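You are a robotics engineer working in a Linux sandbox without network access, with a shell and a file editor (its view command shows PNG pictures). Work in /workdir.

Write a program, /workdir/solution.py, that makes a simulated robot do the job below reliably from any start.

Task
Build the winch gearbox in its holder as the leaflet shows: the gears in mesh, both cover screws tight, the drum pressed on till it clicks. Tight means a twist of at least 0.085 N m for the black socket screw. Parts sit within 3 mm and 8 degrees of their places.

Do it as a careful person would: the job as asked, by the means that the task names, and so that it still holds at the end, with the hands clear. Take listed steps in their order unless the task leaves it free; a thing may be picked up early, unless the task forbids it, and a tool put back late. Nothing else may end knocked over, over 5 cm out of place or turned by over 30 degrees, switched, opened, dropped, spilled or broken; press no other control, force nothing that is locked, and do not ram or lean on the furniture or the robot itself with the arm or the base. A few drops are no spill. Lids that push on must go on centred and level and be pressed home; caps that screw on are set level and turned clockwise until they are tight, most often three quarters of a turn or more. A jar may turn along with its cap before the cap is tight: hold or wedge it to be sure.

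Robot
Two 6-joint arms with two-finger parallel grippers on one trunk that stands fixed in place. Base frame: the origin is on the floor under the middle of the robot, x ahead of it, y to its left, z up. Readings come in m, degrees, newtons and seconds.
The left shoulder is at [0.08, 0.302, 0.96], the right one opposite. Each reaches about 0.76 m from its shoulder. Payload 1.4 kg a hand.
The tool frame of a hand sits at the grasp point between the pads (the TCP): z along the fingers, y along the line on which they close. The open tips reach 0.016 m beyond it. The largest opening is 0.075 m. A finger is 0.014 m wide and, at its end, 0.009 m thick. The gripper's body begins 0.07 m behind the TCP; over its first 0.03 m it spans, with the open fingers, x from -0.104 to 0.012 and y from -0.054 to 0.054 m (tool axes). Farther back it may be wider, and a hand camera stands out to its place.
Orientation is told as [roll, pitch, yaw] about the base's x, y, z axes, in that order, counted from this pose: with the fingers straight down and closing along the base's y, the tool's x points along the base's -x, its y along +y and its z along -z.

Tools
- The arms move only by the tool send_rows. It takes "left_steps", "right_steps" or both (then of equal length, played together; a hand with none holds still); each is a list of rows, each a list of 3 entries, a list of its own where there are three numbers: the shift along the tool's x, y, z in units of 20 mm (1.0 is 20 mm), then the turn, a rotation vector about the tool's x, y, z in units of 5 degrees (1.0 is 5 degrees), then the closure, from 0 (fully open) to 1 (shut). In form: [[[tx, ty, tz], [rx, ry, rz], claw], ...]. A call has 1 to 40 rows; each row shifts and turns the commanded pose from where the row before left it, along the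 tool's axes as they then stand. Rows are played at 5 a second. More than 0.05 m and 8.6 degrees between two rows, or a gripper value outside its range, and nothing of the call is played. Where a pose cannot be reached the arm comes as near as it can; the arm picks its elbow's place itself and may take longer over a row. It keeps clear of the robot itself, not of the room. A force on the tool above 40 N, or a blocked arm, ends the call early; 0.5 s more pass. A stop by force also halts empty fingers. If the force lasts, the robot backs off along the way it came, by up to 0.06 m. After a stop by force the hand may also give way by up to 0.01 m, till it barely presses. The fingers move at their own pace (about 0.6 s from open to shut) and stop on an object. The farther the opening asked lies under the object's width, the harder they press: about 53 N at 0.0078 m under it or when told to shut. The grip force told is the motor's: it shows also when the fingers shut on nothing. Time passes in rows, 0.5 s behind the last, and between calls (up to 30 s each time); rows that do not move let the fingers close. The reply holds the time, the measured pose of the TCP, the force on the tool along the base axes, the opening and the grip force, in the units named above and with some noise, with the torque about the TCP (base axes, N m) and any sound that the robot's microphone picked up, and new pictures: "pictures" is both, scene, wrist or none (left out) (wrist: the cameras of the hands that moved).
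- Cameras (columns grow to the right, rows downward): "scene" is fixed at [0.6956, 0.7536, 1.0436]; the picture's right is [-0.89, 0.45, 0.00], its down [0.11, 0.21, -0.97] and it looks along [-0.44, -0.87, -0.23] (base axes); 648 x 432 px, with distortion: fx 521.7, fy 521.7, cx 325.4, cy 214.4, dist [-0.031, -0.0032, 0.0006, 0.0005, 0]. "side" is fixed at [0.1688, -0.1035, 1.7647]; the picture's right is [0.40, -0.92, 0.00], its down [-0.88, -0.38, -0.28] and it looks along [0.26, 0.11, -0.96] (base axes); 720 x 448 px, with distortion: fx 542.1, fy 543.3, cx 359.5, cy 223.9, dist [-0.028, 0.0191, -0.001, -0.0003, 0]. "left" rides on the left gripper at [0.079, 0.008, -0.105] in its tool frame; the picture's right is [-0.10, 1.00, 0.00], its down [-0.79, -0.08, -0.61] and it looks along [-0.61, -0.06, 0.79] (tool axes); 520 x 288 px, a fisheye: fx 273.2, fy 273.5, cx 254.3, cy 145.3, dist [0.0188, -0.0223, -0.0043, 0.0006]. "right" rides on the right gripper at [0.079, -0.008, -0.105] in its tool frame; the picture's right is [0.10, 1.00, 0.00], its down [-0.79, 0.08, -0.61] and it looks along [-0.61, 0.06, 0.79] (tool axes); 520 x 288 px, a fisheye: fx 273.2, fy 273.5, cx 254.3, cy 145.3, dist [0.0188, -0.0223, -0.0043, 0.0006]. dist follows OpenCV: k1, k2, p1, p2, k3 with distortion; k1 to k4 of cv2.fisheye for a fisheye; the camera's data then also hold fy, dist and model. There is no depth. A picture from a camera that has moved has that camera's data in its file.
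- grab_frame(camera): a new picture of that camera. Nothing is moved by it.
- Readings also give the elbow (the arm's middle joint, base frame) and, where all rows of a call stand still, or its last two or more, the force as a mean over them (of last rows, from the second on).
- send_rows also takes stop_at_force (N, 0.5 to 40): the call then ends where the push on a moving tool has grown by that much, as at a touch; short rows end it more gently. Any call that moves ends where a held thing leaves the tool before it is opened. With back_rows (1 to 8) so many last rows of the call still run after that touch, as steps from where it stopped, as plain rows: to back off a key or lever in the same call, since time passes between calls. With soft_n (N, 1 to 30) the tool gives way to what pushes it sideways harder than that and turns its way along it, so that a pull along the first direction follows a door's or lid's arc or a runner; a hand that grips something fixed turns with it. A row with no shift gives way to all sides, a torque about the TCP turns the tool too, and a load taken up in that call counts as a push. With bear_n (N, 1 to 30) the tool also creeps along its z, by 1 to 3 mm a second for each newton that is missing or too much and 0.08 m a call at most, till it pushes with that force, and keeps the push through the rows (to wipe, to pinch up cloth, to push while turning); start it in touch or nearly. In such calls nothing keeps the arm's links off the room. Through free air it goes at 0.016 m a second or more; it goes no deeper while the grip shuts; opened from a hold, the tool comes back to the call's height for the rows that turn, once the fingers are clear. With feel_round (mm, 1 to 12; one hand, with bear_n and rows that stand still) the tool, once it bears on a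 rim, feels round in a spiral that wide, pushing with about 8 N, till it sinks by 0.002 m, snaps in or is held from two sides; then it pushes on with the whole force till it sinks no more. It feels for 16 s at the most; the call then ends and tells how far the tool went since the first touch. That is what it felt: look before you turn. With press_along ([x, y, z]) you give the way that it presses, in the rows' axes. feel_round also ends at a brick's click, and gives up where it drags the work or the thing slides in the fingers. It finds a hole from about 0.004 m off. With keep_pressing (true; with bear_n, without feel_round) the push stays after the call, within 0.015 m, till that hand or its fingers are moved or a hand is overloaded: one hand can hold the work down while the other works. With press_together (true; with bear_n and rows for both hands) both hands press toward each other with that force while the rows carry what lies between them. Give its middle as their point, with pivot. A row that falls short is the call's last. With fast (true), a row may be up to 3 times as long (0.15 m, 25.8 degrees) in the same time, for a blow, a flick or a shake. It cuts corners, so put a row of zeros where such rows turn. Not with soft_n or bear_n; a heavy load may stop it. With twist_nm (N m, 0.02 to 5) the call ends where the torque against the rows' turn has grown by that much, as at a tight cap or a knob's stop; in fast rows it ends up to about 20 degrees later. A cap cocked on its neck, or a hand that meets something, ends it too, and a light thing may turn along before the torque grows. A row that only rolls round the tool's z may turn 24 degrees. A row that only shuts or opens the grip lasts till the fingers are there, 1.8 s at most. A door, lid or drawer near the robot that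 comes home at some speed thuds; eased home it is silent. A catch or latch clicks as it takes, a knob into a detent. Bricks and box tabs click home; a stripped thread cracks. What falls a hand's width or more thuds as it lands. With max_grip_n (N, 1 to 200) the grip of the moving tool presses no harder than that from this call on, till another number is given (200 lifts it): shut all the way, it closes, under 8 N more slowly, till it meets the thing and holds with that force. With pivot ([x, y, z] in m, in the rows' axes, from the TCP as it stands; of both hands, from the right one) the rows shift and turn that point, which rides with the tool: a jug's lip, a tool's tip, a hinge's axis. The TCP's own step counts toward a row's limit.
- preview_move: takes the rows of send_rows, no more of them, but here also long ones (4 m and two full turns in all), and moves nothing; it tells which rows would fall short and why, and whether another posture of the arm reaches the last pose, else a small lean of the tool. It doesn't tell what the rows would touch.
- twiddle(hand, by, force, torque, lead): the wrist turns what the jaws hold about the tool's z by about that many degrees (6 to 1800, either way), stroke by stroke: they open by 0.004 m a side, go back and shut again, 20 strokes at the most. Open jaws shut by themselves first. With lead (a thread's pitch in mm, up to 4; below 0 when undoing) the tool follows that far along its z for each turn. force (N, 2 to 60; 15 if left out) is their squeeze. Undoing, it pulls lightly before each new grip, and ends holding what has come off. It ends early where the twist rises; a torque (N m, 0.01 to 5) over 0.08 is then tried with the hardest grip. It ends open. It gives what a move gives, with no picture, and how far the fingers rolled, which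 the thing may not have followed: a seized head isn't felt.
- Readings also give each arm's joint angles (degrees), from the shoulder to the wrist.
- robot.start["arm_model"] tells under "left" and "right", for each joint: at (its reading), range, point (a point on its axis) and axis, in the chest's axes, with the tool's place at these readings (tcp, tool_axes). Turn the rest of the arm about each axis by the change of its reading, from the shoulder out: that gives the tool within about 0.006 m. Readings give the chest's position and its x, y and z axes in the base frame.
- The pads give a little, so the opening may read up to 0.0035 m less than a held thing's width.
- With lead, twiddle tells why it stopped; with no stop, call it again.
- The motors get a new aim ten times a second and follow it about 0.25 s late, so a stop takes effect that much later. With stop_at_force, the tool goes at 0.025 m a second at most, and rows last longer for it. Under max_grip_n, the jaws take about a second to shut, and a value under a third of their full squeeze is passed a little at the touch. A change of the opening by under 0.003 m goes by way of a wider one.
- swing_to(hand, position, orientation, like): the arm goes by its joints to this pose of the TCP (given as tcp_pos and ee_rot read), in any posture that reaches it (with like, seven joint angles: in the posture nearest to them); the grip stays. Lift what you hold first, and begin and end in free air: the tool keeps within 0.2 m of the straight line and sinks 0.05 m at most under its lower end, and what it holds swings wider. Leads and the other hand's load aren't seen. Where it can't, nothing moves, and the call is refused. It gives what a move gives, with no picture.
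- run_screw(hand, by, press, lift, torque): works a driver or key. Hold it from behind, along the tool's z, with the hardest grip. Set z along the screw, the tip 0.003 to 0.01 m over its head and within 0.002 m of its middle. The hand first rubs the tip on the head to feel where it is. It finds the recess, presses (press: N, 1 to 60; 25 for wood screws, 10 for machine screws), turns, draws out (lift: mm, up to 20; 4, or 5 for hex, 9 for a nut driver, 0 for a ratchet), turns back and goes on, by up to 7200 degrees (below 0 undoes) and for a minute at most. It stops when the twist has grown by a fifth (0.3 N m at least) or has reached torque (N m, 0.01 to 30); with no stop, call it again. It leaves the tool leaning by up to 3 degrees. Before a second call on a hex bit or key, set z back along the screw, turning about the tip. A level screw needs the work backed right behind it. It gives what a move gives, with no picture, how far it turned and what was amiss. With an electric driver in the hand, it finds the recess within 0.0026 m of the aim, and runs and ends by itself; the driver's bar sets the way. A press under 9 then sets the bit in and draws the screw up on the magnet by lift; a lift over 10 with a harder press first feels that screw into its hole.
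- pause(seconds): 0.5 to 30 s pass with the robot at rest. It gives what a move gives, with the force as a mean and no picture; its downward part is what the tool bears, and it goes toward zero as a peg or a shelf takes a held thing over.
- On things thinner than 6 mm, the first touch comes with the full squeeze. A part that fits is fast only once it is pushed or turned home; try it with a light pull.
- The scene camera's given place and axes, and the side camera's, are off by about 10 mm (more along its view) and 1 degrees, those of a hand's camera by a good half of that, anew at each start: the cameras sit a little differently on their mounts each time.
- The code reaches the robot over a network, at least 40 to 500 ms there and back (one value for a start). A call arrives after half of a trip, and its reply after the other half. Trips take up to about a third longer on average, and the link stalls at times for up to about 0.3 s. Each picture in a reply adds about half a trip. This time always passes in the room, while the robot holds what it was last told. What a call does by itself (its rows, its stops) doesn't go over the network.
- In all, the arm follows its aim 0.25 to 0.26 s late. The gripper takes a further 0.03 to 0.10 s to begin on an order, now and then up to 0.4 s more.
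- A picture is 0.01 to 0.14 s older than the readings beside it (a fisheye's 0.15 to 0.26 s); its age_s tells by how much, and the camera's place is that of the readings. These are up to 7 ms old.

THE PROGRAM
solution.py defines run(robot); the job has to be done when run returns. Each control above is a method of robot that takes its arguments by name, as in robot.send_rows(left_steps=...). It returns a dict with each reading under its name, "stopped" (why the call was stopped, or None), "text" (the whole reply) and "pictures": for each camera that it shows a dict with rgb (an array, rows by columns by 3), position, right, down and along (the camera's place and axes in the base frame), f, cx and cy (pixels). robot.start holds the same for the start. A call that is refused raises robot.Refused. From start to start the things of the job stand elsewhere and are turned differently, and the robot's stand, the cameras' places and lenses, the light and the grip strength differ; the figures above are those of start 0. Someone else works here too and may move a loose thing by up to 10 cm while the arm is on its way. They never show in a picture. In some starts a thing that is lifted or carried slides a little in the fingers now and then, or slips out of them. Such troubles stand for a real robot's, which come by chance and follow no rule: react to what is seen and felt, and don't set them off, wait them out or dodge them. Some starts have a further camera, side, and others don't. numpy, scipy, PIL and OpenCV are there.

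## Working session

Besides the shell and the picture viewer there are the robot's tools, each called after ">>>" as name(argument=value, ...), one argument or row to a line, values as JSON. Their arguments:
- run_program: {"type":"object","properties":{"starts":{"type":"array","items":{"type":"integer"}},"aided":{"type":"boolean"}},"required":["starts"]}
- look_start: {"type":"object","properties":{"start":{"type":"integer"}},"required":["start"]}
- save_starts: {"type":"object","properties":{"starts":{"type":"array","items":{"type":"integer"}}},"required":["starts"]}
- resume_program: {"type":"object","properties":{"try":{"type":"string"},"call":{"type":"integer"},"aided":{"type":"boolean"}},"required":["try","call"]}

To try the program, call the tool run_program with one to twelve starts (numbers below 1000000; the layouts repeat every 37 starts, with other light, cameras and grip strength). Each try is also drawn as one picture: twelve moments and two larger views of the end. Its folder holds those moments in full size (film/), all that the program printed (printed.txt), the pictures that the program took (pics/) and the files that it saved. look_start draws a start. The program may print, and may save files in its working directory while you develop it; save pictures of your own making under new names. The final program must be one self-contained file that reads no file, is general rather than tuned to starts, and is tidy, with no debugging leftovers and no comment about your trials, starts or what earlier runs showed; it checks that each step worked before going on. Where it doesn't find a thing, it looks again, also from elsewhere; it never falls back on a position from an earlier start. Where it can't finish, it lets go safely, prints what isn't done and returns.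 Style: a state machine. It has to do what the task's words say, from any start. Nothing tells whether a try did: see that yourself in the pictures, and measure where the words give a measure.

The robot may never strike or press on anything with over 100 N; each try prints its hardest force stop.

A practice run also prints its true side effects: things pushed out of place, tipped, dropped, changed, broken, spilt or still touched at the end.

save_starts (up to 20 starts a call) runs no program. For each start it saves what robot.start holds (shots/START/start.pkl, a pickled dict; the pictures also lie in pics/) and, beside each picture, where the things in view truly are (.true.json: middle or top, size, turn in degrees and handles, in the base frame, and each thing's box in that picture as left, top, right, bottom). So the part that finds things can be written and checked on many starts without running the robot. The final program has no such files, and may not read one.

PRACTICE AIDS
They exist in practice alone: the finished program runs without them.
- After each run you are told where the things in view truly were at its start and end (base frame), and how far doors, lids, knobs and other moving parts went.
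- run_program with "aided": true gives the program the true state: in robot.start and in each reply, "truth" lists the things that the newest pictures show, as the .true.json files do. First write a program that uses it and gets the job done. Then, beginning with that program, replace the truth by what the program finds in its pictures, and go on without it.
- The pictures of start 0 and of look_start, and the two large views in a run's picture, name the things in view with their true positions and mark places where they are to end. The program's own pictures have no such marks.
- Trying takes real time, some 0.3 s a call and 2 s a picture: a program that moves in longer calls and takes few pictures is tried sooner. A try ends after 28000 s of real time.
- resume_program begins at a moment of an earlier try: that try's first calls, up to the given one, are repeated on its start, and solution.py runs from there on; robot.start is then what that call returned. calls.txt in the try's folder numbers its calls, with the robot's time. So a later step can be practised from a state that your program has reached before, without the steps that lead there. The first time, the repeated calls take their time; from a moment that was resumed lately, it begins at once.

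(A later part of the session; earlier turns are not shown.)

```bash
cd /workdir && ls && wc -l src/*.py dev/*.py
```

```text
__pycache__
base.py
cal1.pkl
cal2.pkl
cal3.pkl
dev
ex
exp.py
fing.pkl
fing.py
fr.py
g1.pkl
g1.py
g2.py
grid0.py
grid1.py
k1.py
kin0.py
last.sh
lay.py
lay2.py
lg.sh
mk.sh
mont.py
pics
runs
shots
solution.py
src
src_v0
src_v1
src_v2
start0
t1.py
t2.py
t3.py
t4.py
t5.py
t6.py
v
vis0.py
   118 src/a_geom.py
   285 src/b_shot.py
   271 src/c_arm.py
   204 src/d_shapes.py
    86 src/e_relief.py
   343 src/f_bench.py
   269 src/g_plan.py
   538 src/h_job.py
    19 dev/det.py
    21 dev/ds.py
    68 dev/harness.py
    63 dev/jobdev.py
    56 dev/lib.py
    42 dev/meas.py
    75 dev/mock.py
    26 dev/replay.py
    44 dev/survey.py
    18 dev/t_cmd.py
     7 dev/t_cmd2.py
    18 dev/t_det.py
    23 dev/t_held.py
     9 dev/t_lab.py
    12 dev/t_plan.py
    23 dev/t_slide.py
     7 dev/t_tr.py
    30 dev/truthbench.py
  2675 total
```

```bash
cd /workdir && cat src/h_job.py
```

```text
# --------------------------------------------------------------------------
# The job
# --------------------------------------------------------------------------

# Views as (x, y, z, yaw, tilt) for the left hand, mirrored for the right. The first are for
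# finding the case; in the survey, x and y count from the case.
OVERVIEWS = ((0.25, 0.02, 0.92, -15, -10), (0.33, 0.06, 0.88, -15, -10), (0.36, 0.0, 0.92, -40, 0),
             (0.28, 0.12, 0.92, -10, -10))
SURVEY = ((-0.11, 0.06, 0.88, -10, -15), (0.01, 0.06, 0.87, -15, -10), (0.13, 0.11, 0.88, -15, 15),
          (0.14, 0.25, 0.88, 25, 5), (0.09, 0.32, 0.87, -60, -15), (0.0, 0.20, 0.87, 30, -15),
          (-0.10, 0.25, 0.88, 0, -15))
PARK = (0.24, 0.43, 0.95, 0, 0)

# For each gear: degrees from one tooth to the next, and the way along the case that leads
# away from what it could come to rest on.
TEETH = {'orange gear': (12, 1), 'pinion': (36, 1), 'blue gear': (12, -1)}
ON_SHAFT = ('spacer', 'orange gear', 'pinion', 'blue gear', 'cover', 'drum')
SHAFTS = ('short shaft', 'long shaft')
WIDE = ('orange gear', 'blue gear', 'drum')     # these hide the case when they are close over it
SEATED = 2.5 * MM                           # how far over its seat a part may seem to stop
SCREW_HOME = 38 * MM                        # the height of a tight screw's foot
RUN_DOWN = 1300                             # degrees from a screw's first thread to its seat
TIGHT = 0.14                                # N m, with room for the errors of the reading
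MOST_PRESS = 34                             # N on the drum
MOST_TOUCHES = 18                           # in one search for a hole
MOST_TROUBLES = 6                           # in one step


def view_of(arm, view, origin=(0.0, 0.0)):
    x, y, z, yaw, tilt = view
    side = SIDE[arm.hand]
    return within_reach(arm, Pose([origin[0] + x, origin[1] + side * y, z], attitude(side * yaw, tilt)))


class Job:
    """The state machine: each state is a method that returns the next state."""

    def __init__(self, robot):
        self.robot = robot
        self.arms = [Arm(robot, hand) for hand in HANDS]
        self.arm = self.arms[1]
        self.bench = Bench()
        self.todo = list(LEAFLET)
        self.plan = None
        self.held = None            # the pose of the part in the hand, in the tool frame
        self.target = None          # the pose in which that part is about to enter
        self.lightly = True         # whether the joints' friction lets the hand feel a light touch
        self.troubles = 0

    def run(self):
        state = self.orient
        while state:
            try:
                state = state()
            except (Trouble, self.robot.Refused) as trouble:
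                print(f'{state.__name__}: {trouble}')
                self.troubles += 1
                state = None if state == self.finish else self.recover if self.troubles < MOST_TROUBLES else self.finish
        for step in self.todo:
            print(f'not done: the {step.kind}')

    # ---- moving ----

    def use(self, arm):
        """Makes this the working arm, with the other one out of its way."""
        if arm is not self.arm:
            self.travel(view_of(self.arm, PARK))
            self.arm = arm

    def way_to(self, goal):
        """Poses that take the hand up, over everything, and down to a goal."""
        arm, start = self.arm, self.arm.pose
        skin = gripper_skin(round(max(arm.width, OPENING * (1 - arm.claw)), 2))
        if self.held:
            skin = np.r_[skin, self.held @ self.plan.thing.shape.skin()]
        over = way_over(arm, start, goal, self.bench.relief(), skin)
        rise, fall = way_up(arm, start, over[0].p[2]), way_up(arm, goal, over[-1].p[2])
        return rise[1:] + over + fall[::-1]

    def travel(self, goal):
        arm = self.arm
        stopped = arm.move(*self.way_to(goal), step=0.04, learn=0.4)
        if stopped:
            raise Trouble(stopped)
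        if norm(arm.pose.p - goal.p) > 0.015 or angle_between(arm.pose.R, goal.R) > 5:
            raise Trouble('the hand did not get to its place')

    def descend(self, pose):
        """Takes the open fingers down to a pose under them."""
        over = pose.shifted(UP * np.clip(self.arm.pose.p[2] - pose.p[2] - 2 * MM, 3 * MM, 0.02))
        if self.arm.move(over, pose, step=4 * MM, learn=0.7, stop_at_force=18):
            raise Trouble(f'the hand met something on the way down to the {self.plan.thing.kind}')

    def rise(self, height):
        self.arm.shift(UP * height, step=4 * MM)

    @property
    def part(self):
        """The pose of the part in the hand."""
        return self.arm.pose @ self.held

    @property
    def height(self):
        """How high over the table the foot of the part in the hand is."""
        return self.part.p[2] - TABLE

    def holding(self, pose, height):
        """The tool's pose with the held part on the upright line of a pose, at this height."""
        return Pose(at(pose.p, TABLE + height), pose.R) @ self.held.inv()

    def hop(self, height):
        """Lifts the held part straight to this height, and brings it onto the target's line there."""
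        self.arm.move(self.holding(self.part, height), self.holding(self.target, height), step=3 * MM)

    def sink(self, seat, rim=None):
        """Lowers the held part to the height seat, or till it rests on the rim or on something else.

        The joints' friction can feel like a touch, so a stop at another height is tried more firmly.
        """
        for count in range(5):
            before = self.height
            self.arm.touch(before - seat + 6 * MM, 8 if self.lightly and not count else 12)
            self.check_grip()
            stuck = count and self.height > before - MM
            if count and not stuck:
                self.lightly = False
            if stuck or self.height < seat + SEATED or (rim and abs(self.height - rim) < 2 * MM):
                break

    def close_on(self, thing):
        before = self.arm.pose
        self.arm.set_opening(0)
        self.check_grip()
        self.held = between_pads(thing.kind, before.toward(self.arm.pose, 0.5).inv() @ thing.pose)

    def check_grip(self):
        if abs(self.arm.width + 1.5 * MM - GRIPS[self.plan.thing.kind].width) > 2.8 * MM:
            raise Trouble(f'the fingers stand {self.arm.width / MM:.0f} mm apart on the {self.plan.thing.kind}')

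    def let_go(self):
        self.arm.set_opening(GRIPS[self.plan.thing.kind].width + LET_GO)
        self.held = None

    # ---- seeing ----

    def measure(self, shot, outline, pose, covariance, search=2.0):
        return align(shot, outline, pose, covariance, search)

    def see_thing(self, shot, thing, doubt):
        """Measures a thing that stands where it's thought to be, give or take doubt millimetres."""
        if thing.kind.endswith('shaft'):
            pose, share, _ = shaft_fit(shot, thing.pose, doubt)
            there = share > 0.4
        else:
            start = thing if thing.kind == 'cover' else centred(shot, thing)
            pose, share = self.measure(shot, thing.shape.outline, start.pose,
                                       freedom((0, 0, 2 * (thing.kind == 'cover')), (doubt, doubt, 0)))
            there = share > 0.15 and Thing(thing.kind, pose).likeness(shot)[0] > 0.25
        if not there:
            raise Trouble(f'the {thing.kind} is not where it was')
        thing.pose = pose

    def see_held(self, level):
        """Measures how the part sits in the hand while its foot rests on a known level."""
        shot = self.arm.look()
        pose = shot.tool @ self.held
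        doubt = freedom((0.3, 0.5, 0.7), (1.3, 0.5, 0.1), spin(shot.tool.yaw))
        pose, share = self.measure(shot, self.plan.thing.shape.outline, Pose(at(pose.p, level), pose.R), doubt)
        if share > 0.4:
            self.held = shot.tool.inv() @ pose

    def see_foot(self, shot):
        """Measures the foot of the shaft in the hand against the bush under it."""
        step, shaft = self.plan.step, shot.tool @ self.held
        rim = self.bench.case @ Pose([0, step.place, step.entry])
        posts = [post for post in (self.bench.case @ solid for solid in CASE_SOLIDS[1:])
                 if (post.mean(0) - rim.p)[:2] @ (shot.pose.p - rim.p)[:2] > 0]
        self.held = shot.tool.inv() @ shaft.shifted(foot_shift(shot, shaft, rim, posts))

    @property
    def hover(self):
        """How far over the rim the camera sees the held part together with where it's to go."""
        if self.plan.thing.kind not in SHAFTS:
            return 0.028 if self.plan.thing.kind in WIDE else 0.015
        eye = self.held.inv() @ self.arm.mount.p
        return np.clip(4.7 * MM * eye[2] / norm(eye[:2]), 6 * MM, 11 * MM)

    def see_case(self, shot):
        pose, share = self.measure(shot, case_outline, self.bench.case, freedom((0, 0, 0.5), (0.7, 0.7, 0)), 2)
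        if share > 0.4:
            self.bench.case = pose

    def is_screw(self, shot, thing):
        """Whether what was taken for the spacer from afar is a screw."""
        guesses = [centred(shot, guess) for guess in [thing] + Thing('screw', thing.pose).bearings()]
        shares = [align(shot, guess.shape.outline, guess.pose, freedom(shifts=(1.5, 1.5, 0)), 2)[1] for guess in guesses]
        return max(shares[1:]) > shares[0] + 0.12

    def calibrate(self, pictures):
        """Finds the camera's place on the hand and the arm's errors; gives the located pictures."""
        arm = self.arm
        arm.mount = camera_on_tool(pictures, arm.nominal, arm.width)
        arm.correction = Correction(arm.hand)
        shots = [arm.look(picture) for picture in pictures]
        if self.bench.case:
            arm.correction.terms[16:] += max(SQUARES, key=lambda shift: agreement(
                shots, [self.bench.case.shifted(-shift) @ solid for solid in CASE_SOLIDS], ('purple',)))
        return [arm.look(picture) for picture in pictures]

    # ---- states: finding things ----

    def orient(self):
        """Looks for the case from above."""
        self.use(self.arms[0])
        pictures = [self.robot.start['pictures'][self.arm.hand]]
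        for view in OVERVIEWS:
            self.travel(view_of(self.arm, view))
            pictures.append(self.arm.snap())
            if len(pictures) > 2:
                self.bench.case = find_case(self.calibrate(pictures[::-1]))
                if self.bench.case:
                    return self.survey
        raise Trouble('the case is not in view')

    def survey(self):
        """Looks over the whole table with both hands."""
        shots = []
        for arm in sorted(self.arms, key=lambda arm: arm is not self.arm):
            self.use(arm)
            arm.claw = 0.0
            pictures = []
            for view in SURVEY:
                self.travel(view_of(arm, view, self.bench.case.p))
                pictures.append(arm.snap())
            shots += [arm.look(picture) for picture in pictures] if self.bench.block else self.calibrate(pictures)
        if not self.bench.fitted:
            self.bench.case = find_case(shots) or self.bench.case
        self.bench.read(shots, [step.kind for step in self.todo])
        return self.choose

    def search(self):
        """Looks around the place where the thing of the plan was last."""
        lost, arm = self.plan.thing, self.arm
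        arm.claw, shots = 0.0, []
        over = np.array([max(lost.pose.p[0], PORCH + 0.015), lost.pose.p[1], TABLE + 0.14])
        for yaw in (0, -60, 60):
            self.travel(within_reach(arm, Pose(over, attitude(yaw - swivel(arm, Pose(over)), -10))))
            shots.append(arm.look())
        return self.choose if self.bench.find_again(shots, lost) else self.survey

    def choose(self):
        """Plans the next step of the leaflet, or what has to be done before it."""
        if not self.todo:
            return self.finish
        step = self.todo[0]
        things = self.bench.of_kind(step.kind)
        if not things:
            self.plan = None
            raise Trouble(f'the {step.kind} was not found')
        riders = [thing for thing in self.bench.loose if step.kind == 'cover' and thing.pose.p[2] > things[0].pose.p[2] + MM
                  and covers(things[0].pose, CASE_HALF, thing.pose.p)]
        if riders:
            self.plan = next(plans_aside(self.arms, self.bench, riders[0]), None)
        else:
            self.plan = (best(plan_fitting(self.arms, self.bench, thing, step) for thing in things)
                         or best(plan_staging(self.arms, self.bench, thing, step) for thing in things))
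        if not self.plan:
            raise Trouble(f'no way was found to take the {step.kind}')
        return self.approach

    # ---- states: handling a part ----

    def approach(self):
        """Goes over the thing, and makes sure that it is there."""
        plan, thing = self.plan, self.plan.thing
        self.use(plan.arm)
        self.arm.claw = 1 - plan.opening / OPENING
        grasp, before = plan.grasp(), thing.pose.p
        clear = self.bench.relief().lift(grasp @ gripper_skin(plan.opening)) + 0.01
        over = within_reach(self.arm, grasp.shifted(UP * clear))
        if grasp.p[0] < PORCH and not self.arm.can_pass(self.way_to(over) + [grasp]):
            self.arm.barred.append(grasp)
            return self.choose
        self.travel(over)
        shot = self.arm.look()
        if thing.kind == 'spacer' and self.is_screw(shot, thing):
            self.bench.swap_names(thing, 'screw')
            return self.choose
        self.see_thing(shot, thing, 2.5)
        return self.choose if norm(thing.pose.p - before) > 6 * MM else self.grip

    def grip(self):
        plan, thing = self.plan, self.plan.thing
        self.descend(plan.grasp().shifted(UP * 7 * MM))
        self.see_thing(self.arm.look(), thing, 1)
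        self.descend(plan.grasp())
        self.close_on(thing)
        if thing.kind == 'cover':
            self.see_held(thing.pose.p[2])
        self.bench.loose.remove(thing)
        return self.carry

    def carry(self):
        """Brings the part over its place."""
        step, self.target = self.plan.step, self.plan.goal
        self.lightly = True
        clear = 0.015 if step is None else step.entry - step.seat + self.hover
        self.travel(within_reach(self.arm, self.target.shifted(UP * clear) @ self.held.inv()))
        self.check_grip()
        if step is None:
            return self.set_down
        shot = self.arm.look()
        self.see_case(shot)
        if step.kind in SHAFTS:
            self.see_foot(shot)
        self.target = Pose(self.bench.case @ at((0, step.place), 0),
                           self.bench.case.R if step.kind == 'cover' else self.target.R)
        self.arm.move(self.holding(self.target, step.entry + 4 * MM), step=2 * MM, learn=0.7)
        return self.thread

    def set_down(self):
        """Stands the part on the mat."""
        thing = self.plan.thing
        self.sink(0)
        if self.height > 8 * MM:
            raise Trouble(f'the {thing.kind} did not get down to the mat')
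        thing.pose = Pose(at(self.part.p, TABLE), spin(self.part.yaw * (thing.kind == 'cover')))
        self.let_go()
        self.bench.loose.append(thing)
        return self.choose

    def thread(self):
        """Finds the hole or the shaft with light touches, each beside those that missed."""
        step, middle = self.plan.step, self.target
        hunt = Hunt(self.arm.pose.yaw)
        for count in range(MOST_TOUCHES):
            self.target = middle.shifted(hunt.best())
            self.hop(max(self.height + 4 * MM, step.entry + 6.5 * MM))
            self.sink(step.seat, step.entry)
            touched = self.part.p
            if step.kind == 'bush' and not self.entered():
                self.twist_in()
            if self.entered():
                return self.press if step.kind == 'drum' else self.seat
            hunt.missed(touched - middle.p)
            if step.kind in SHAFTS and count in (1, 8):
                self.sight_again(middle)
                hunt = Hunt(self.arm.pose.yaw)
        raise Trouble(f'the {step.kind} does not go in')

    def entered(self):
        step = self.plan.step
        return self.height < (step.entry - 4.5 * MM if step.kind in ON_SHAFT else step.seat + 2 * SEATED
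                              if step.kind in SHAFTS else step.seat + SEATED)

    def sight_again(self, middle):
        """Takes the height of a shaft's foot from the bush that it rests on, and the rest from a picture."""
        entry, self.target = self.plan.step.entry, middle
        if self.height > entry - 2 * MM:
            self.held = self.arm.pose.inv() @ Pose(at(self.part.p, TABLE + entry + 0.5 * MM), self.part.R)
        self.hop(entry + self.hover + MM)
        shot = self.arm.look()
        self.see_case(shot)
        self.see_foot(shot)

    def twist_in(self):
        """Presses a bush on the rim of its bore, turning it to and fro."""
        step = self.plan.step
        for depth in (4.5 * MM, 2 * MM):
            if self.height > step.entry - 3.5 * MM:
                self.arm.wiggle(self.part.p, [7, 14, 7, 0, -7, -14, -7, 0], depth)
        if step.seat + SEATED / 2 < self.height < step.entry - 3.5 * MM:
            self.sink(step.seat)

    def seat(self):
        """Lowers the part to its seat. A gear that stands on the teeth of its mate is turned a little."""
        step, first = self.plan.step, self.target
        pitch, away = TEETH.get(step.kind, (0, 0))
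        for count in range(1, 7 if pitch else 4):
            if self.height < step.seat + SEATED:
                break
            self.target = Pose(first.p + self.bench.case.R[:, 1] * away * 0.7 * MM,
                               spin(wrap(count * 0.382, 1) * pitch) @ first.R)
            self.hop(self.height + 5 * MM)
            self.sink(step.seat, step.seat + 9 * MM)
        return self.release

    def press(self):
        """Presses the drum on till it clicks."""
        arm, depth = self.arm, 0.0
        while not arm.clicked and arm.force[2] < MOST_PRESS and depth < 0.03:
            depth += 3 * MM
            arm.shift(-UP * 3 * MM, step=MM, settle=2)
        self.clicked = arm.clicked
        self.rise(np.clip(arm.force[2] * 0.4 * MM, MM, 0.015))
        return self.release

    def release(self):
        step, thing = self.plan.step, self.plan.thing
        seated = self.height < step.seat + SEATED
        thing.pose = self.bench.case @ Pose([0, step.place, step.seat])
        self.let_go()
        self.bench.fitted.append(thing)
        return self.inspect if seated else self.feel

    def feel(self):
        """Presses with the fingertips on a part that may not be home, and so feels how high it stands."""
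        step, thing, arm = self.plan.step, self.plan.thing, self.arm
        top = thing.pose @ at((0, 0), thing.shape.height)
        R = attitude(arm.pose.yaw, min(arm.pose.tilt, 10))
        over = tips_at(top + UP * (step.entry - step.seat + 4 * MM), R)
        self.rise(over.p[2] - arm.pose.p[2])
        arm.claw = 1 - 9 * MM / OPENING if step.kind in ON_SHAFT else 1.0
        arm.move(within_reach(arm, over.shifted(UP * 8 * MM)), over, over, over, step=4 * MM)
        arm.touch(over.p[2] - tips_at(top, R).p[2] + 7 * MM, 7)
        proud = arm.pose.p[2] - tips_at(top, R).p[2]
        self.rise(6 * MM)
        if proud < -3.5 * MM:
            self.bench.fitted.remove(thing)
            raise Trouble(f'the {thing.kind} is not at its place')
        if proud < SEATED:
            return self.fasten
        thing.pose = thing.pose.shifted(UP * proud)
        return self.take_again

    def take_again(self):
        """Grips a part that stands too high where it is, to seat it once more."""
        plan, arm = self.plan, self.arm
        self.troubles += 1
        if self.troubles >= MOST_TROUBLES:
            raise Trouble(f'the {plan.thing.kind} does not go down to its seat')
        arm.set_opening(GRIPS[plan.thing.kind].width + LET_GO)
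        self.descend(grasp_of(plan.thing, arm.pose.yaw - plan.thing.pose.yaw, arm.pose.tilt))
        self.close_on(plan.thing)
        self.bench.fitted.remove(plan.thing)
        self.target = plan.thing.pose
        return self.seat

    def inspect(self):
        """Sees whether the part has stayed where it belongs. In doubt, the fingers have to feel it."""
        thing = self.plan.thing
        self.rise(0.03)
        shot = self.arm.look()
        self.see_case(shot)
        share = self.measure(shot, thing.shape.outline, thing.pose, freedom((1, 1, 0.5), (0.5, 0.5, 1)), 2)[1]
        return self.fasten if max(share, thing.likeness(shot)[0]) > 0.3 else self.feel

    def fasten(self):
        return self.tighten if self.plan.step.kind == 'screw' else self.done

    def tighten(self):
        """Runs the screw down with a light grip on its head, and twists it tight with the full grip."""
        screw, opening = self.plan.thing, GRIPS['screw'].width + LET_GO
        arm, first, last = plan_turning(self.arms, self.bench, screw)
        sweep, middle = min(first - last, 120), (first + last) / 2
        self.use(arm)
        arm.claw = 1 - opening / OPENING
        self.travel(head_grasp(screw, middle).shifted(UP * 0.02))
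        self.see_case(arm.look())
        screw.pose = self.bench.case @ Pose([0, self.plan.step.place, self.plan.step.seat])
        self.descend(head_grasp(screw, middle).shifted(UP * 9 * MM))
        self.descend(head_grasp(screw, middle))
        for turned in np.arange(0, 2.2 * RUN_DOWN, sweep):
            arm.roll(wrap(arm.pose.yaw - middle) - sweep / 2, 20, opening)
            arm.move(head_grasp(screw, middle + sweep / 2), learn=0.4)
            if turned < RUN_DOWN:
                arm.roll(sweep, 12, 0, max_grip_n=15)
                self.check_grip()
                continue
            arm.set_opening(0, max_grip_n=200)
            self.check_grip()
            if 'torque' in (arm.roll(sweep, 2, twist_nm=TIGHT) or ''):
                arm.set_opening(opening)
                return self.check_screw
        raise Trouble('the screw does not get tight')

    def check_screw(self):
        """Sees whether the head of the screw is down on the cover."""
        screw = self.plan.thing
        self.rise(0.025)
        shot = self.arm.look()
        self.see_case(shot)
        screw.pose = self.bench.case @ Pose([0, self.plan.step.place, SCREW_HOME])
        pose, share = self.measure(shot, above(screw.shape, 9 * MM), screw.pose, freedom((1, 1, 0), (0.3, 0.3, 2)))
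        if share > 0.4 and pose.p[2] > screw.pose.p[2] + 2 * MM and self.troubles < 2:
            self.troubles += 1
            return self.tighten
        return self.done

    def done(self):
        self.todo.pop(0)
        self.troubles = 0
        return self.choose

    # ---- states: when something went wrong, and the end ----

    def recover(self):
        if not self.bench.case:
            return self.orient
        if self.held and self.arm.width > GRIPS[self.plan.thing.kind].width - 4.5 * MM:
            return self.carry if self.plan.thing.kind in SHAFTS else self.put_aside
        if self.plan is None:
            for arm in self.arms:
                arm.barred = []
            return self.survey
        if not self.held:
            self.arm.barred.append(self.plan.grasp())
        carried, self.held = self.held and self.part, None
        self.arm.set_opening(self.plan.opening)
        if carried:
            self.plan.thing.pose = Pose(at(carried.p, TABLE))
            if self.plan.step and norm((carried.p - self.plan.goal.p)[:2]) < 6 * MM:
                self.plan.thing.pose = self.bench.case @ Pose([0, self.plan.step.place, self.plan.step.seat])
                self.bench.fitted.append(self.plan.thing)
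                return self.feel
        return self.search

    def put_aside(self):
        """Chooses a place on the mat for the part in the hand, so that it can be gripped anew."""
        plan = self.plan
        plan.thing.pose, plan.step = self.part, None
        plan.goal = next(places_aside(self.arm, self.bench, plan.thing, self.held, self.bench.relief()), None)
        if plan.goal is None:
            raise Trouble(f'there is no free place for the {plan.thing.kind}')
        return self.carry

    def finish(self):
        if self.held:
            self.sink(0)
            self.let_go()
        self.travel(view_of(self.arm, PARK))
        return None


def run(robot):
    Job(robot).run()
```

```bash
cd /workdir && cat src/a_geom.py src/c_arm.py
```

```text
"""Builds the winch gearbox in its holder, in the order of the leaflet.

The hand cameras find their own place from the grid of the cutting mat, and
that corrects the arms' readings. Each part is found by its colour, measured
by its edges, carried on a path that is checked against a model of the table
top, put in by sight and touch, and looked at again before the next step.
Lengths are in metres, angles in degrees unless a name says otherwise.
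"""
import collections
import copy
import functools
import itertools

import cv2
import numpy as np

MM = 0.001
TABLE = 0.740                       # height of the table top
MAT = TABLE + 0.5 * MM              # height of the cutting mat's face
GRID = 0.020                        # pitch of the lines on the mat
UP = np.array([0.0, 0.0, 1.0])
FINGERS_DOWN = np.diag([-1.0, 1.0, -1.0])
NEXT, LAST = np.array([1, 2, 0]), np.array([2, 0, 1])
HANDS = ('left', 'right')
SIDE = {'left': 1.0, 'right': -1.0}


class Trouble(Exception):
    """A step did not go as it should; the text says what was seen or felt."""


# --------------------------------------------------------------------------
# Poses
# --------------------------------------------------------------------------

def norm(v):
    return np.sqrt(np.square(v).sum(-1))


def unit(v):
    return v / (norm(v)[..., None] + 1e-12)


def cross(a, b):
    return a.take(NEXT, -1) * b.take(LAST, -1) - a.take(LAST, -1) * b.take(NEXT, -1)


def turn(rotvec):
    return cv2.Rodrigues(np.asarray(rotvec, float))[0]


def rotvec(R):
    return cv2.Rodrigues(R)[0].ravel()


def angle_between(A, B):
    return np.degrees(np.arccos(np.clip((np.trace(A.T @ B) - 1) / 2, -1, 1)))


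def wrap(angle, period=360.0):
    return (angle + period / 2) % period - period / 2


def spin(yaw):
    return turn(UP * np.radians(yaw))


def attitude(yaw, tilt, roll=0.0):
    """Tool axes: the fingers lean by tilt toward the heading yaw, and by roll to its left."""
    return spin(yaw) @ turn([np.radians(roll), 0, 0]) @ turn([0, -np.radians(tilt), 0]) @ FINGERS_DOWN


def at(xy, z):
    return np.array([xy[0], xy[1], z], float)


class Pose:
    """A frame: its origin p, and its axes as the columns of R."""

    def __init__(self, p, R=None):
        self.p = np.array(p, float)
        self.R = np.eye(3) if R is None else np.array(R, float)

    def __matmul__(self, other):
        if isinstance(other, Pose):
            return Pose(self.p + self.R @ other.p, self.R @ other.R)
        return np.asarray(other) @ self.R.T + self.p

    def inv(self):
        return Pose(-self.R.T @ self.p, self.R.T)

    def shifted(self, shift):
        return Pose(self.p + shift, self.R)

    def nudged(self, step):
        """Turned about its origin by step[:3] (radians) and shifted by step[3:]."""
        return Pose(self.p + step[3:], turn(step[:3]) @ self.R)

    def minus(self, other):
        return np.concatenate([rotvec(self.R @ other.R.T), self.p - other.p])

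    def toward(self, other, share):
        return self.nudged(other.minus(self) * share)

    @property
    def yaw(self):
        """Heading of a tool frame, told by its closing axis."""
        return np.degrees(np.arctan2(-self.R[0, 1], self.R[1, 1]))

    @property
    def tilt(self):
        return np.degrees(np.arctan2(-self.R[2, 0], -self.R[2, 2]))

    @property
    def roll(self):
        return np.degrees(np.arcsin(self.R[2, 1]))


# --------------------------------------------------------------------------
# The arms
# --------------------------------------------------------------------------

UPPER_ARM, FOREARM, WRIST_LINK = 0.264, 0.2522, 0.074
WRIST_IN_TOOL = np.array([-0.044, 0.0, -0.1663])
ELBOW_CRANK = 13.76
BEAM_CORNER = np.array([0.142, 0.833])      # x and z of the front top edge of the robot's trunk
HAND_BALLS = np.array([[85, 0, -115, 38], [-12, 23, -50, 47], [-12, -23, -50, 47]]) * MM
SQUARES = np.array([[i, j, 0] for i in range(-2, 3) for j in range(-2, 3)]) * GRID


def arm_base(hand):
    return np.array([0.06, 0.3 * SIDE[hand], 0.96])


def posture(hand, pose):
    """Points on the six joint axes, those axes, and how far the pose is within reach.

    The last is a length: the least of what is left of the arm's stretch, of the room before
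    the trunk and of the joints' ranges, with a degree counted as two millimetres.
    """
    base, wrist, fingers = arm_base(hand), pose @ WRIST_IN_TOOL, pose.R[:, 2]
    out = unit(at(wrist - base, 0))
    pitch = np.array([-out[1], out[0], 0.0])
    link = unit(fingers - pitch * (fingers @ pitch))
    shoulder, knuckle = base + 0.02 * out, wrist - WRIST_LINK * link
    span = norm(knuckle - shoulder)
    reach = min(span, UPPER_ARM + FOREARM - 1e-5)
    upper = (np.arctan2((knuckle - shoulder) @ out, knuckle[2] - shoulder[2])
             - np.arccos(min(1, (UPPER_ARM ** 2 + reach ** 2 - FOREARM ** 2) / (2 * UPPER_ARM * reach))))
    bend = np.arccos((reach ** 2 - UPPER_ARM ** 2 - FOREARM ** 2) / (2 * UPPER_ARM * FOREARM))
    elbow = shoulder + UPPER_ARM * (np.sin(upper) * out + np.cos(upper) * UP)
    swivel = cross(pitch, link)
    elbow_angle = np.degrees(bend) + ELBOW_CRANK
    wrist_angle = wrap(np.degrees(np.arctan2(link @ out, link[2]) - upper) - elbow_angle)
    roll_angle = np.degrees(np.arccos(np.clip(swivel @ pose.R[:, 0], -1, 1)))
    across = -SIDE[hand] * np.degrees(np.arctan2(out[1], out[0]))
    beam = norm(np.maximum((pose @ HAND_BALLS[:, :3])[:, ::2] - BEAM_CORNER, 0)) - HAND_BALLS[:, 3]
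    spare = min(UPPER_ARM + FOREARM - span, beam.min(),
                2 * MM * min(170 - elbow_angle, 88 - abs(wrist_angle), 118 - roll_angle, 66 - across))
    return (np.array([base, shoulder, elbow, knuckle, wrist, wrist]),
            np.array([UP, pitch, pitch, pitch, swivel, fingers]), spare)


class Correction:
    """Maps the pose that an arm reads to its true pose over the mat; learnt from pictures.

    Its terms are six joint offsets, the sag of four joints under their load, and a small
    turn and shift of the tool and a shift of the base.
    """
    MEAN = np.r_[np.zeros(6), np.radians([0.02, 0.15, 0.5, 0.4]), np.zeros(9)]
    SIGMA = np.r_[np.radians([0.5, 0.5, 0.8, 1.6, 1.5, 1.5, 0.03, 0.12, 0.2, 0.3, 0.35, 0.35, 0.35]),
                  np.array([1.5, 1.5, 1.5, 20, 20, 2]) * MM]
    MASSES = np.array([1.0, 1.0, 0.45, 0.4, 0.7])
    SCATTER = np.diag(np.square(np.r_[np.radians([0.28] * 3), [1.0 * MM] * 3]))

    def __init__(self, hand):
        self.hand = hand
        self.terms = self.MEAN.copy()
        self.covariance = np.diag(self.SIGMA ** 2)
        self.latest = None

    def model(self, read):
        """The true pose by the terms alone, and how it changes with them."""
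        points, axes, _ = posture(self.hand, read)
        centres = np.array([(points[1] + points[2]) / 2, (points[2] + points[3]) / 2,
                            0.3 * points[3] + 0.7 * points[4], points[4], read @ np.array([-0.04, 0, -0.1])])
        moments = (cross(UP, axes[1:5, None]) * (centres - points[1:5, None])).sum(2)
        loads = -9.81 * np.triu(moments) @ self.MASSES
        angles = self.terms[:6] + np.r_[0, self.terms[6:10] * loads, 0]
        pose = read @ Pose(self.terms[13:16], turn(self.terms[10:13]))
        for point, axis, angle in zip(points[::-1], axes[::-1], angles[::-1]):
            R = turn(axis * angle)
            pose = Pose(point - R @ point, R) @ pose
        joints = np.r_[axes.T, cross(axes, pose.p - points).T]
        tool = np.kron(np.eye(2), pose.R)
        return pose.shifted(self.terms[16:]), np.c_[joints, joints[:, 1:5] * loads, tool, np.eye(6)[:, 3:]]

    def true(self, read):
        pose = self.model(read)[0]
        if self.latest is None:
            return pose
        where, rest = self.latest
        away = norm(read.p - where.p) + angle_between(read.R, where.R) * 2 * MM
        return pose.nudged(rest * np.exp(-(away / 0.06) ** 2))

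    def read(self, true, rounds=4):
        """The reading at which the tool truly has this pose."""
        pose = true
        for _ in range(rounds):
            pose = pose.nudged(true.minus(self.true(pose)))
        return pose

    def doubt(self, read):
        J = self.model(read)[1]
        return J @ self.covariance @ J.T + self.SCATTER

    def learn(self, read, seen, covariance):
        """Takes in a pose that is known but for whole squares of the grid; None if it can't be."""
        pose, J = self.model(read)
        spread = J @ self.covariance @ J.T + self.SCATTER + covariance
        misses = np.array([seen.shifted(shift).minus(pose) for shift in SQUARES])
        surprises = (misses * np.linalg.solve(spread, misses.T).T).sum(1)
        best = surprises.argmin()
        if surprises[best] > 250:
            return None
        gain = self.covariance @ J.T @ np.linalg.inv(spread * max(1, surprises[best] / 15))
        self.terms = self.terms + gain @ misses[best]
        self.covariance = self.covariance - gain @ J @ self.covariance
        seen = seen.shifted(SQUARES[best])
        self.latest = read, seen.minus(self.model(read)[0])
        return seen


class Arm:
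    """One arm with its gripper and camera. All poses given to it and by it are true poses."""

    def __init__(self, robot, hand):
        self.robot, self.hand = robot, hand
        self.correction = Correction(hand)
        self.reply = robot.start
        self.aim = self.reading()
        self.claw = 0.0
        picture = robot.start['pictures'][hand]
        self.nominal = self.reading().inv() @ camera_pose(picture)
        self.nominal.p = np.array([0.079, 0.008 * SIDE[hand], -0.105])
        self.mount = None
        self.barred = []            # poses that have proved to be of no use

    def value(self, name):
        return self.reply[f'{self.hand}_{name}']

    def reading(self):
        about_x, about_y, about_z = (turn(v) for v in np.diag(np.radians(self.value('ee_rot'))))
        return Pose(self.value('tcp_pos'), about_z @ about_y @ about_x @ FINGERS_DOWN)

    @property
    def pose(self):
        return self.correction.true(self.reading())

    @property
    def width(self):
        return self.value('gripper_width')

    @property
    def force(self):
        return np.array(self.reply.get(f'{self.hand}_mean force', self.value('wrist_force')))

    @property
    def clicked(self):
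        return 'click' in self.reply['text']

    def spare(self, pose, rise=0.0):
        """How far a pose is within reach, and the one so much above it."""
        read = self.correction.read(pose, 1)
        return min(posture(self.hand, read.shifted(UP * z))[2] for z in {0.0, rise})

    def rows(self, start, goal, step, swing=8.0):
        """Rows that lead straight from one commanded pose to another."""
        local = start.inv() @ goal
        twist = rotvec(local.R)
        count = int(np.ceil(max(norm(local.p) / step, np.degrees(norm(twist)) / swing, 1e-6)))
        return [[(turn(-twist * k / count) @ local.p / count / 0.02).tolist(),
                 (np.degrees(twist) / count / 5).tolist(), self.claw] for k in range(count)]

    def still(self, count):
        return [[[0, 0, 0], [0, 0, 0], self.claw]] * count

    def send(self, rows, aim=None, **options):
        """Plays rows, and tells why they were stopped. aim is where they leave the command."""
        for k in range(0, len(rows), 40):
            self.reply = self.robot.send_rows(**{f'{self.hand}_steps': rows[k:k + 40]}, **options)
            if self.reply['stopped']:
                break
        lost = aim is None or self.reply['stopped'] or 'out of reach' in self.reply['text']
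        self.aim = self.reading() if lost else aim
        if 'left the tool' in (self.reply['stopped'] or ''):
            raise Trouble('the part has slipped out of the fingers')
        return self.reply['stopped']

    def path(self, poses, step, swing=8.0):
        """Rows through these poses, and the commanded pose at their end."""
        rows, aim = [], self.aim
        for pose in poses:
            goal = self.correction.read(pose)
            rows += self.rows(aim, goal, step, swing)
            aim = goal
        return rows, aim

    def can_pass(self, poses):
        """Whether the robot says that the arm would get through these poses."""
        rows, _ = self.path(poses[::-(1 + len(poses) // 40)][::-1], 1.0, 180)
        return 'fall short' not in self.robot.preview_move(**{f'{self.hand}_steps': rows})['text']

    def move(self, *poses, step=0.03, learn=0.0, **options):
        """Goes through the poses on straight lines, in free air; why it was stopped, if it was.

        The joints' friction leaves the hand off its command. What it leaves after a way down
        repeats itself, and the share learn of it is taken out of the ways that follow.
        """
        stopped = self.send(*self.path(poses, step), **options)
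        now = self.reading()
        self.aim = self.aim.toward(now, 0.8 if norm(self.aim.p - now.p) > 4.5 * MM else learn)
        return stopped

    def touch(self, depth, force):
        """Goes slowly straight down, by depth at the most; whether the hand met something."""
        start = self.aim
        goal = self.shifted_aim(-UP * depth)
        stopped = self.send(self.rows(start, goal, 1.5 * MM), goal, stop_at_force=force)
        if stopped:
            now = self.reading()
            self.aim = start.toward(goal, (start.p[2] - now.p[2]) / (start.p[2] - goal.p[2])).toward(now, 0.35)
        return bool(stopped)

    def shifted_aim(self, way):
        now = self.reading()
        return self.aim.nudged(self.correction.read(self.correction.true(now).shifted(way)).minus(now))

    def shift(self, way, step=2 * MM, settle=0, **options):
        """Goes on by this way from where the command stands."""
        aim = self.shifted_aim(way)
        return self.send(self.rows(self.aim, aim, step) + self.still(settle), aim, **options)

    def roll(self, angle, swing, width=None, **options):
        """Turns the tool about its own z, by swing degrees a row; with width, it sets the fingers first."""
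        if width is not None:
            self.claw = 1 - width / OPENING
        count = int(np.ceil(abs(angle) / swing))
        rows = self.still(2 * (width is not None)) + [[[0, 0, 0], [0, 0, angle / count / 5], self.claw]] * count
        return self.send(rows, self.aim @ Pose([0, 0, 0], spin(angle)), **options)

    def wiggle(self, point, yaws, sink=0.0, **options):
        """Turns through these angles about the upright line through a point, sinking at the start."""
        now = self.reading()
        true = self.correction.true(now)
        rows, aim = [], self.aim
        for count, yaw in enumerate(yaws, 1):
            pose = Pose(point + spin(yaw) @ (true.p - point) - UP * sink * min(1, count / 3), spin(yaw) @ true.R)
            goal = self.aim.nudged(self.correction.read(pose).minus(now))
            rows += self.rows(aim, goal, 0.01)
            aim = goal
        return self.send(rows, aim, **options)

    def set_opening(self, width, **options):
        self.claw = float(np.clip(1 - width / OPENING, 0, 1))
        return self.send(self.still(2), self.aim, **options)

    def snap(self):
        return self.robot.grab_frame(camera=self.hand)['pictures'][self.hand]

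    def look(self, picture=None):
        """A picture with the camera's true pose. What it tells is learnt by the correction."""
        picture = picture or self.snap()
        read = camera_pose(picture) @ self.nominal.inv()
        tool = self.correction.true(read)
        shot = Shot(picture, tool @ self.mount)
        shot.hidden = gripper_mask(shot, tool, self.width)
        lever = np.eye(6)
        lever[3:, :3] = cross(np.eye(3), shot.pose.p - tool.p).T
        doubt = lever @ self.correction.doubt(read) @ lever.T
        found = locate_on_grid(shot, 2.5 * np.sqrt(np.diag(doubt)))
        back = np.linalg.inv(lever)
        seen = found and self.correction.learn(read, found[0] @ self.mount.inv(), back @ found[1] @ back.T)
        shot.located = seen is not None
        shot.tool = seen or tool
        shot.pose = shot.tool @ self.mount
        return shot
```

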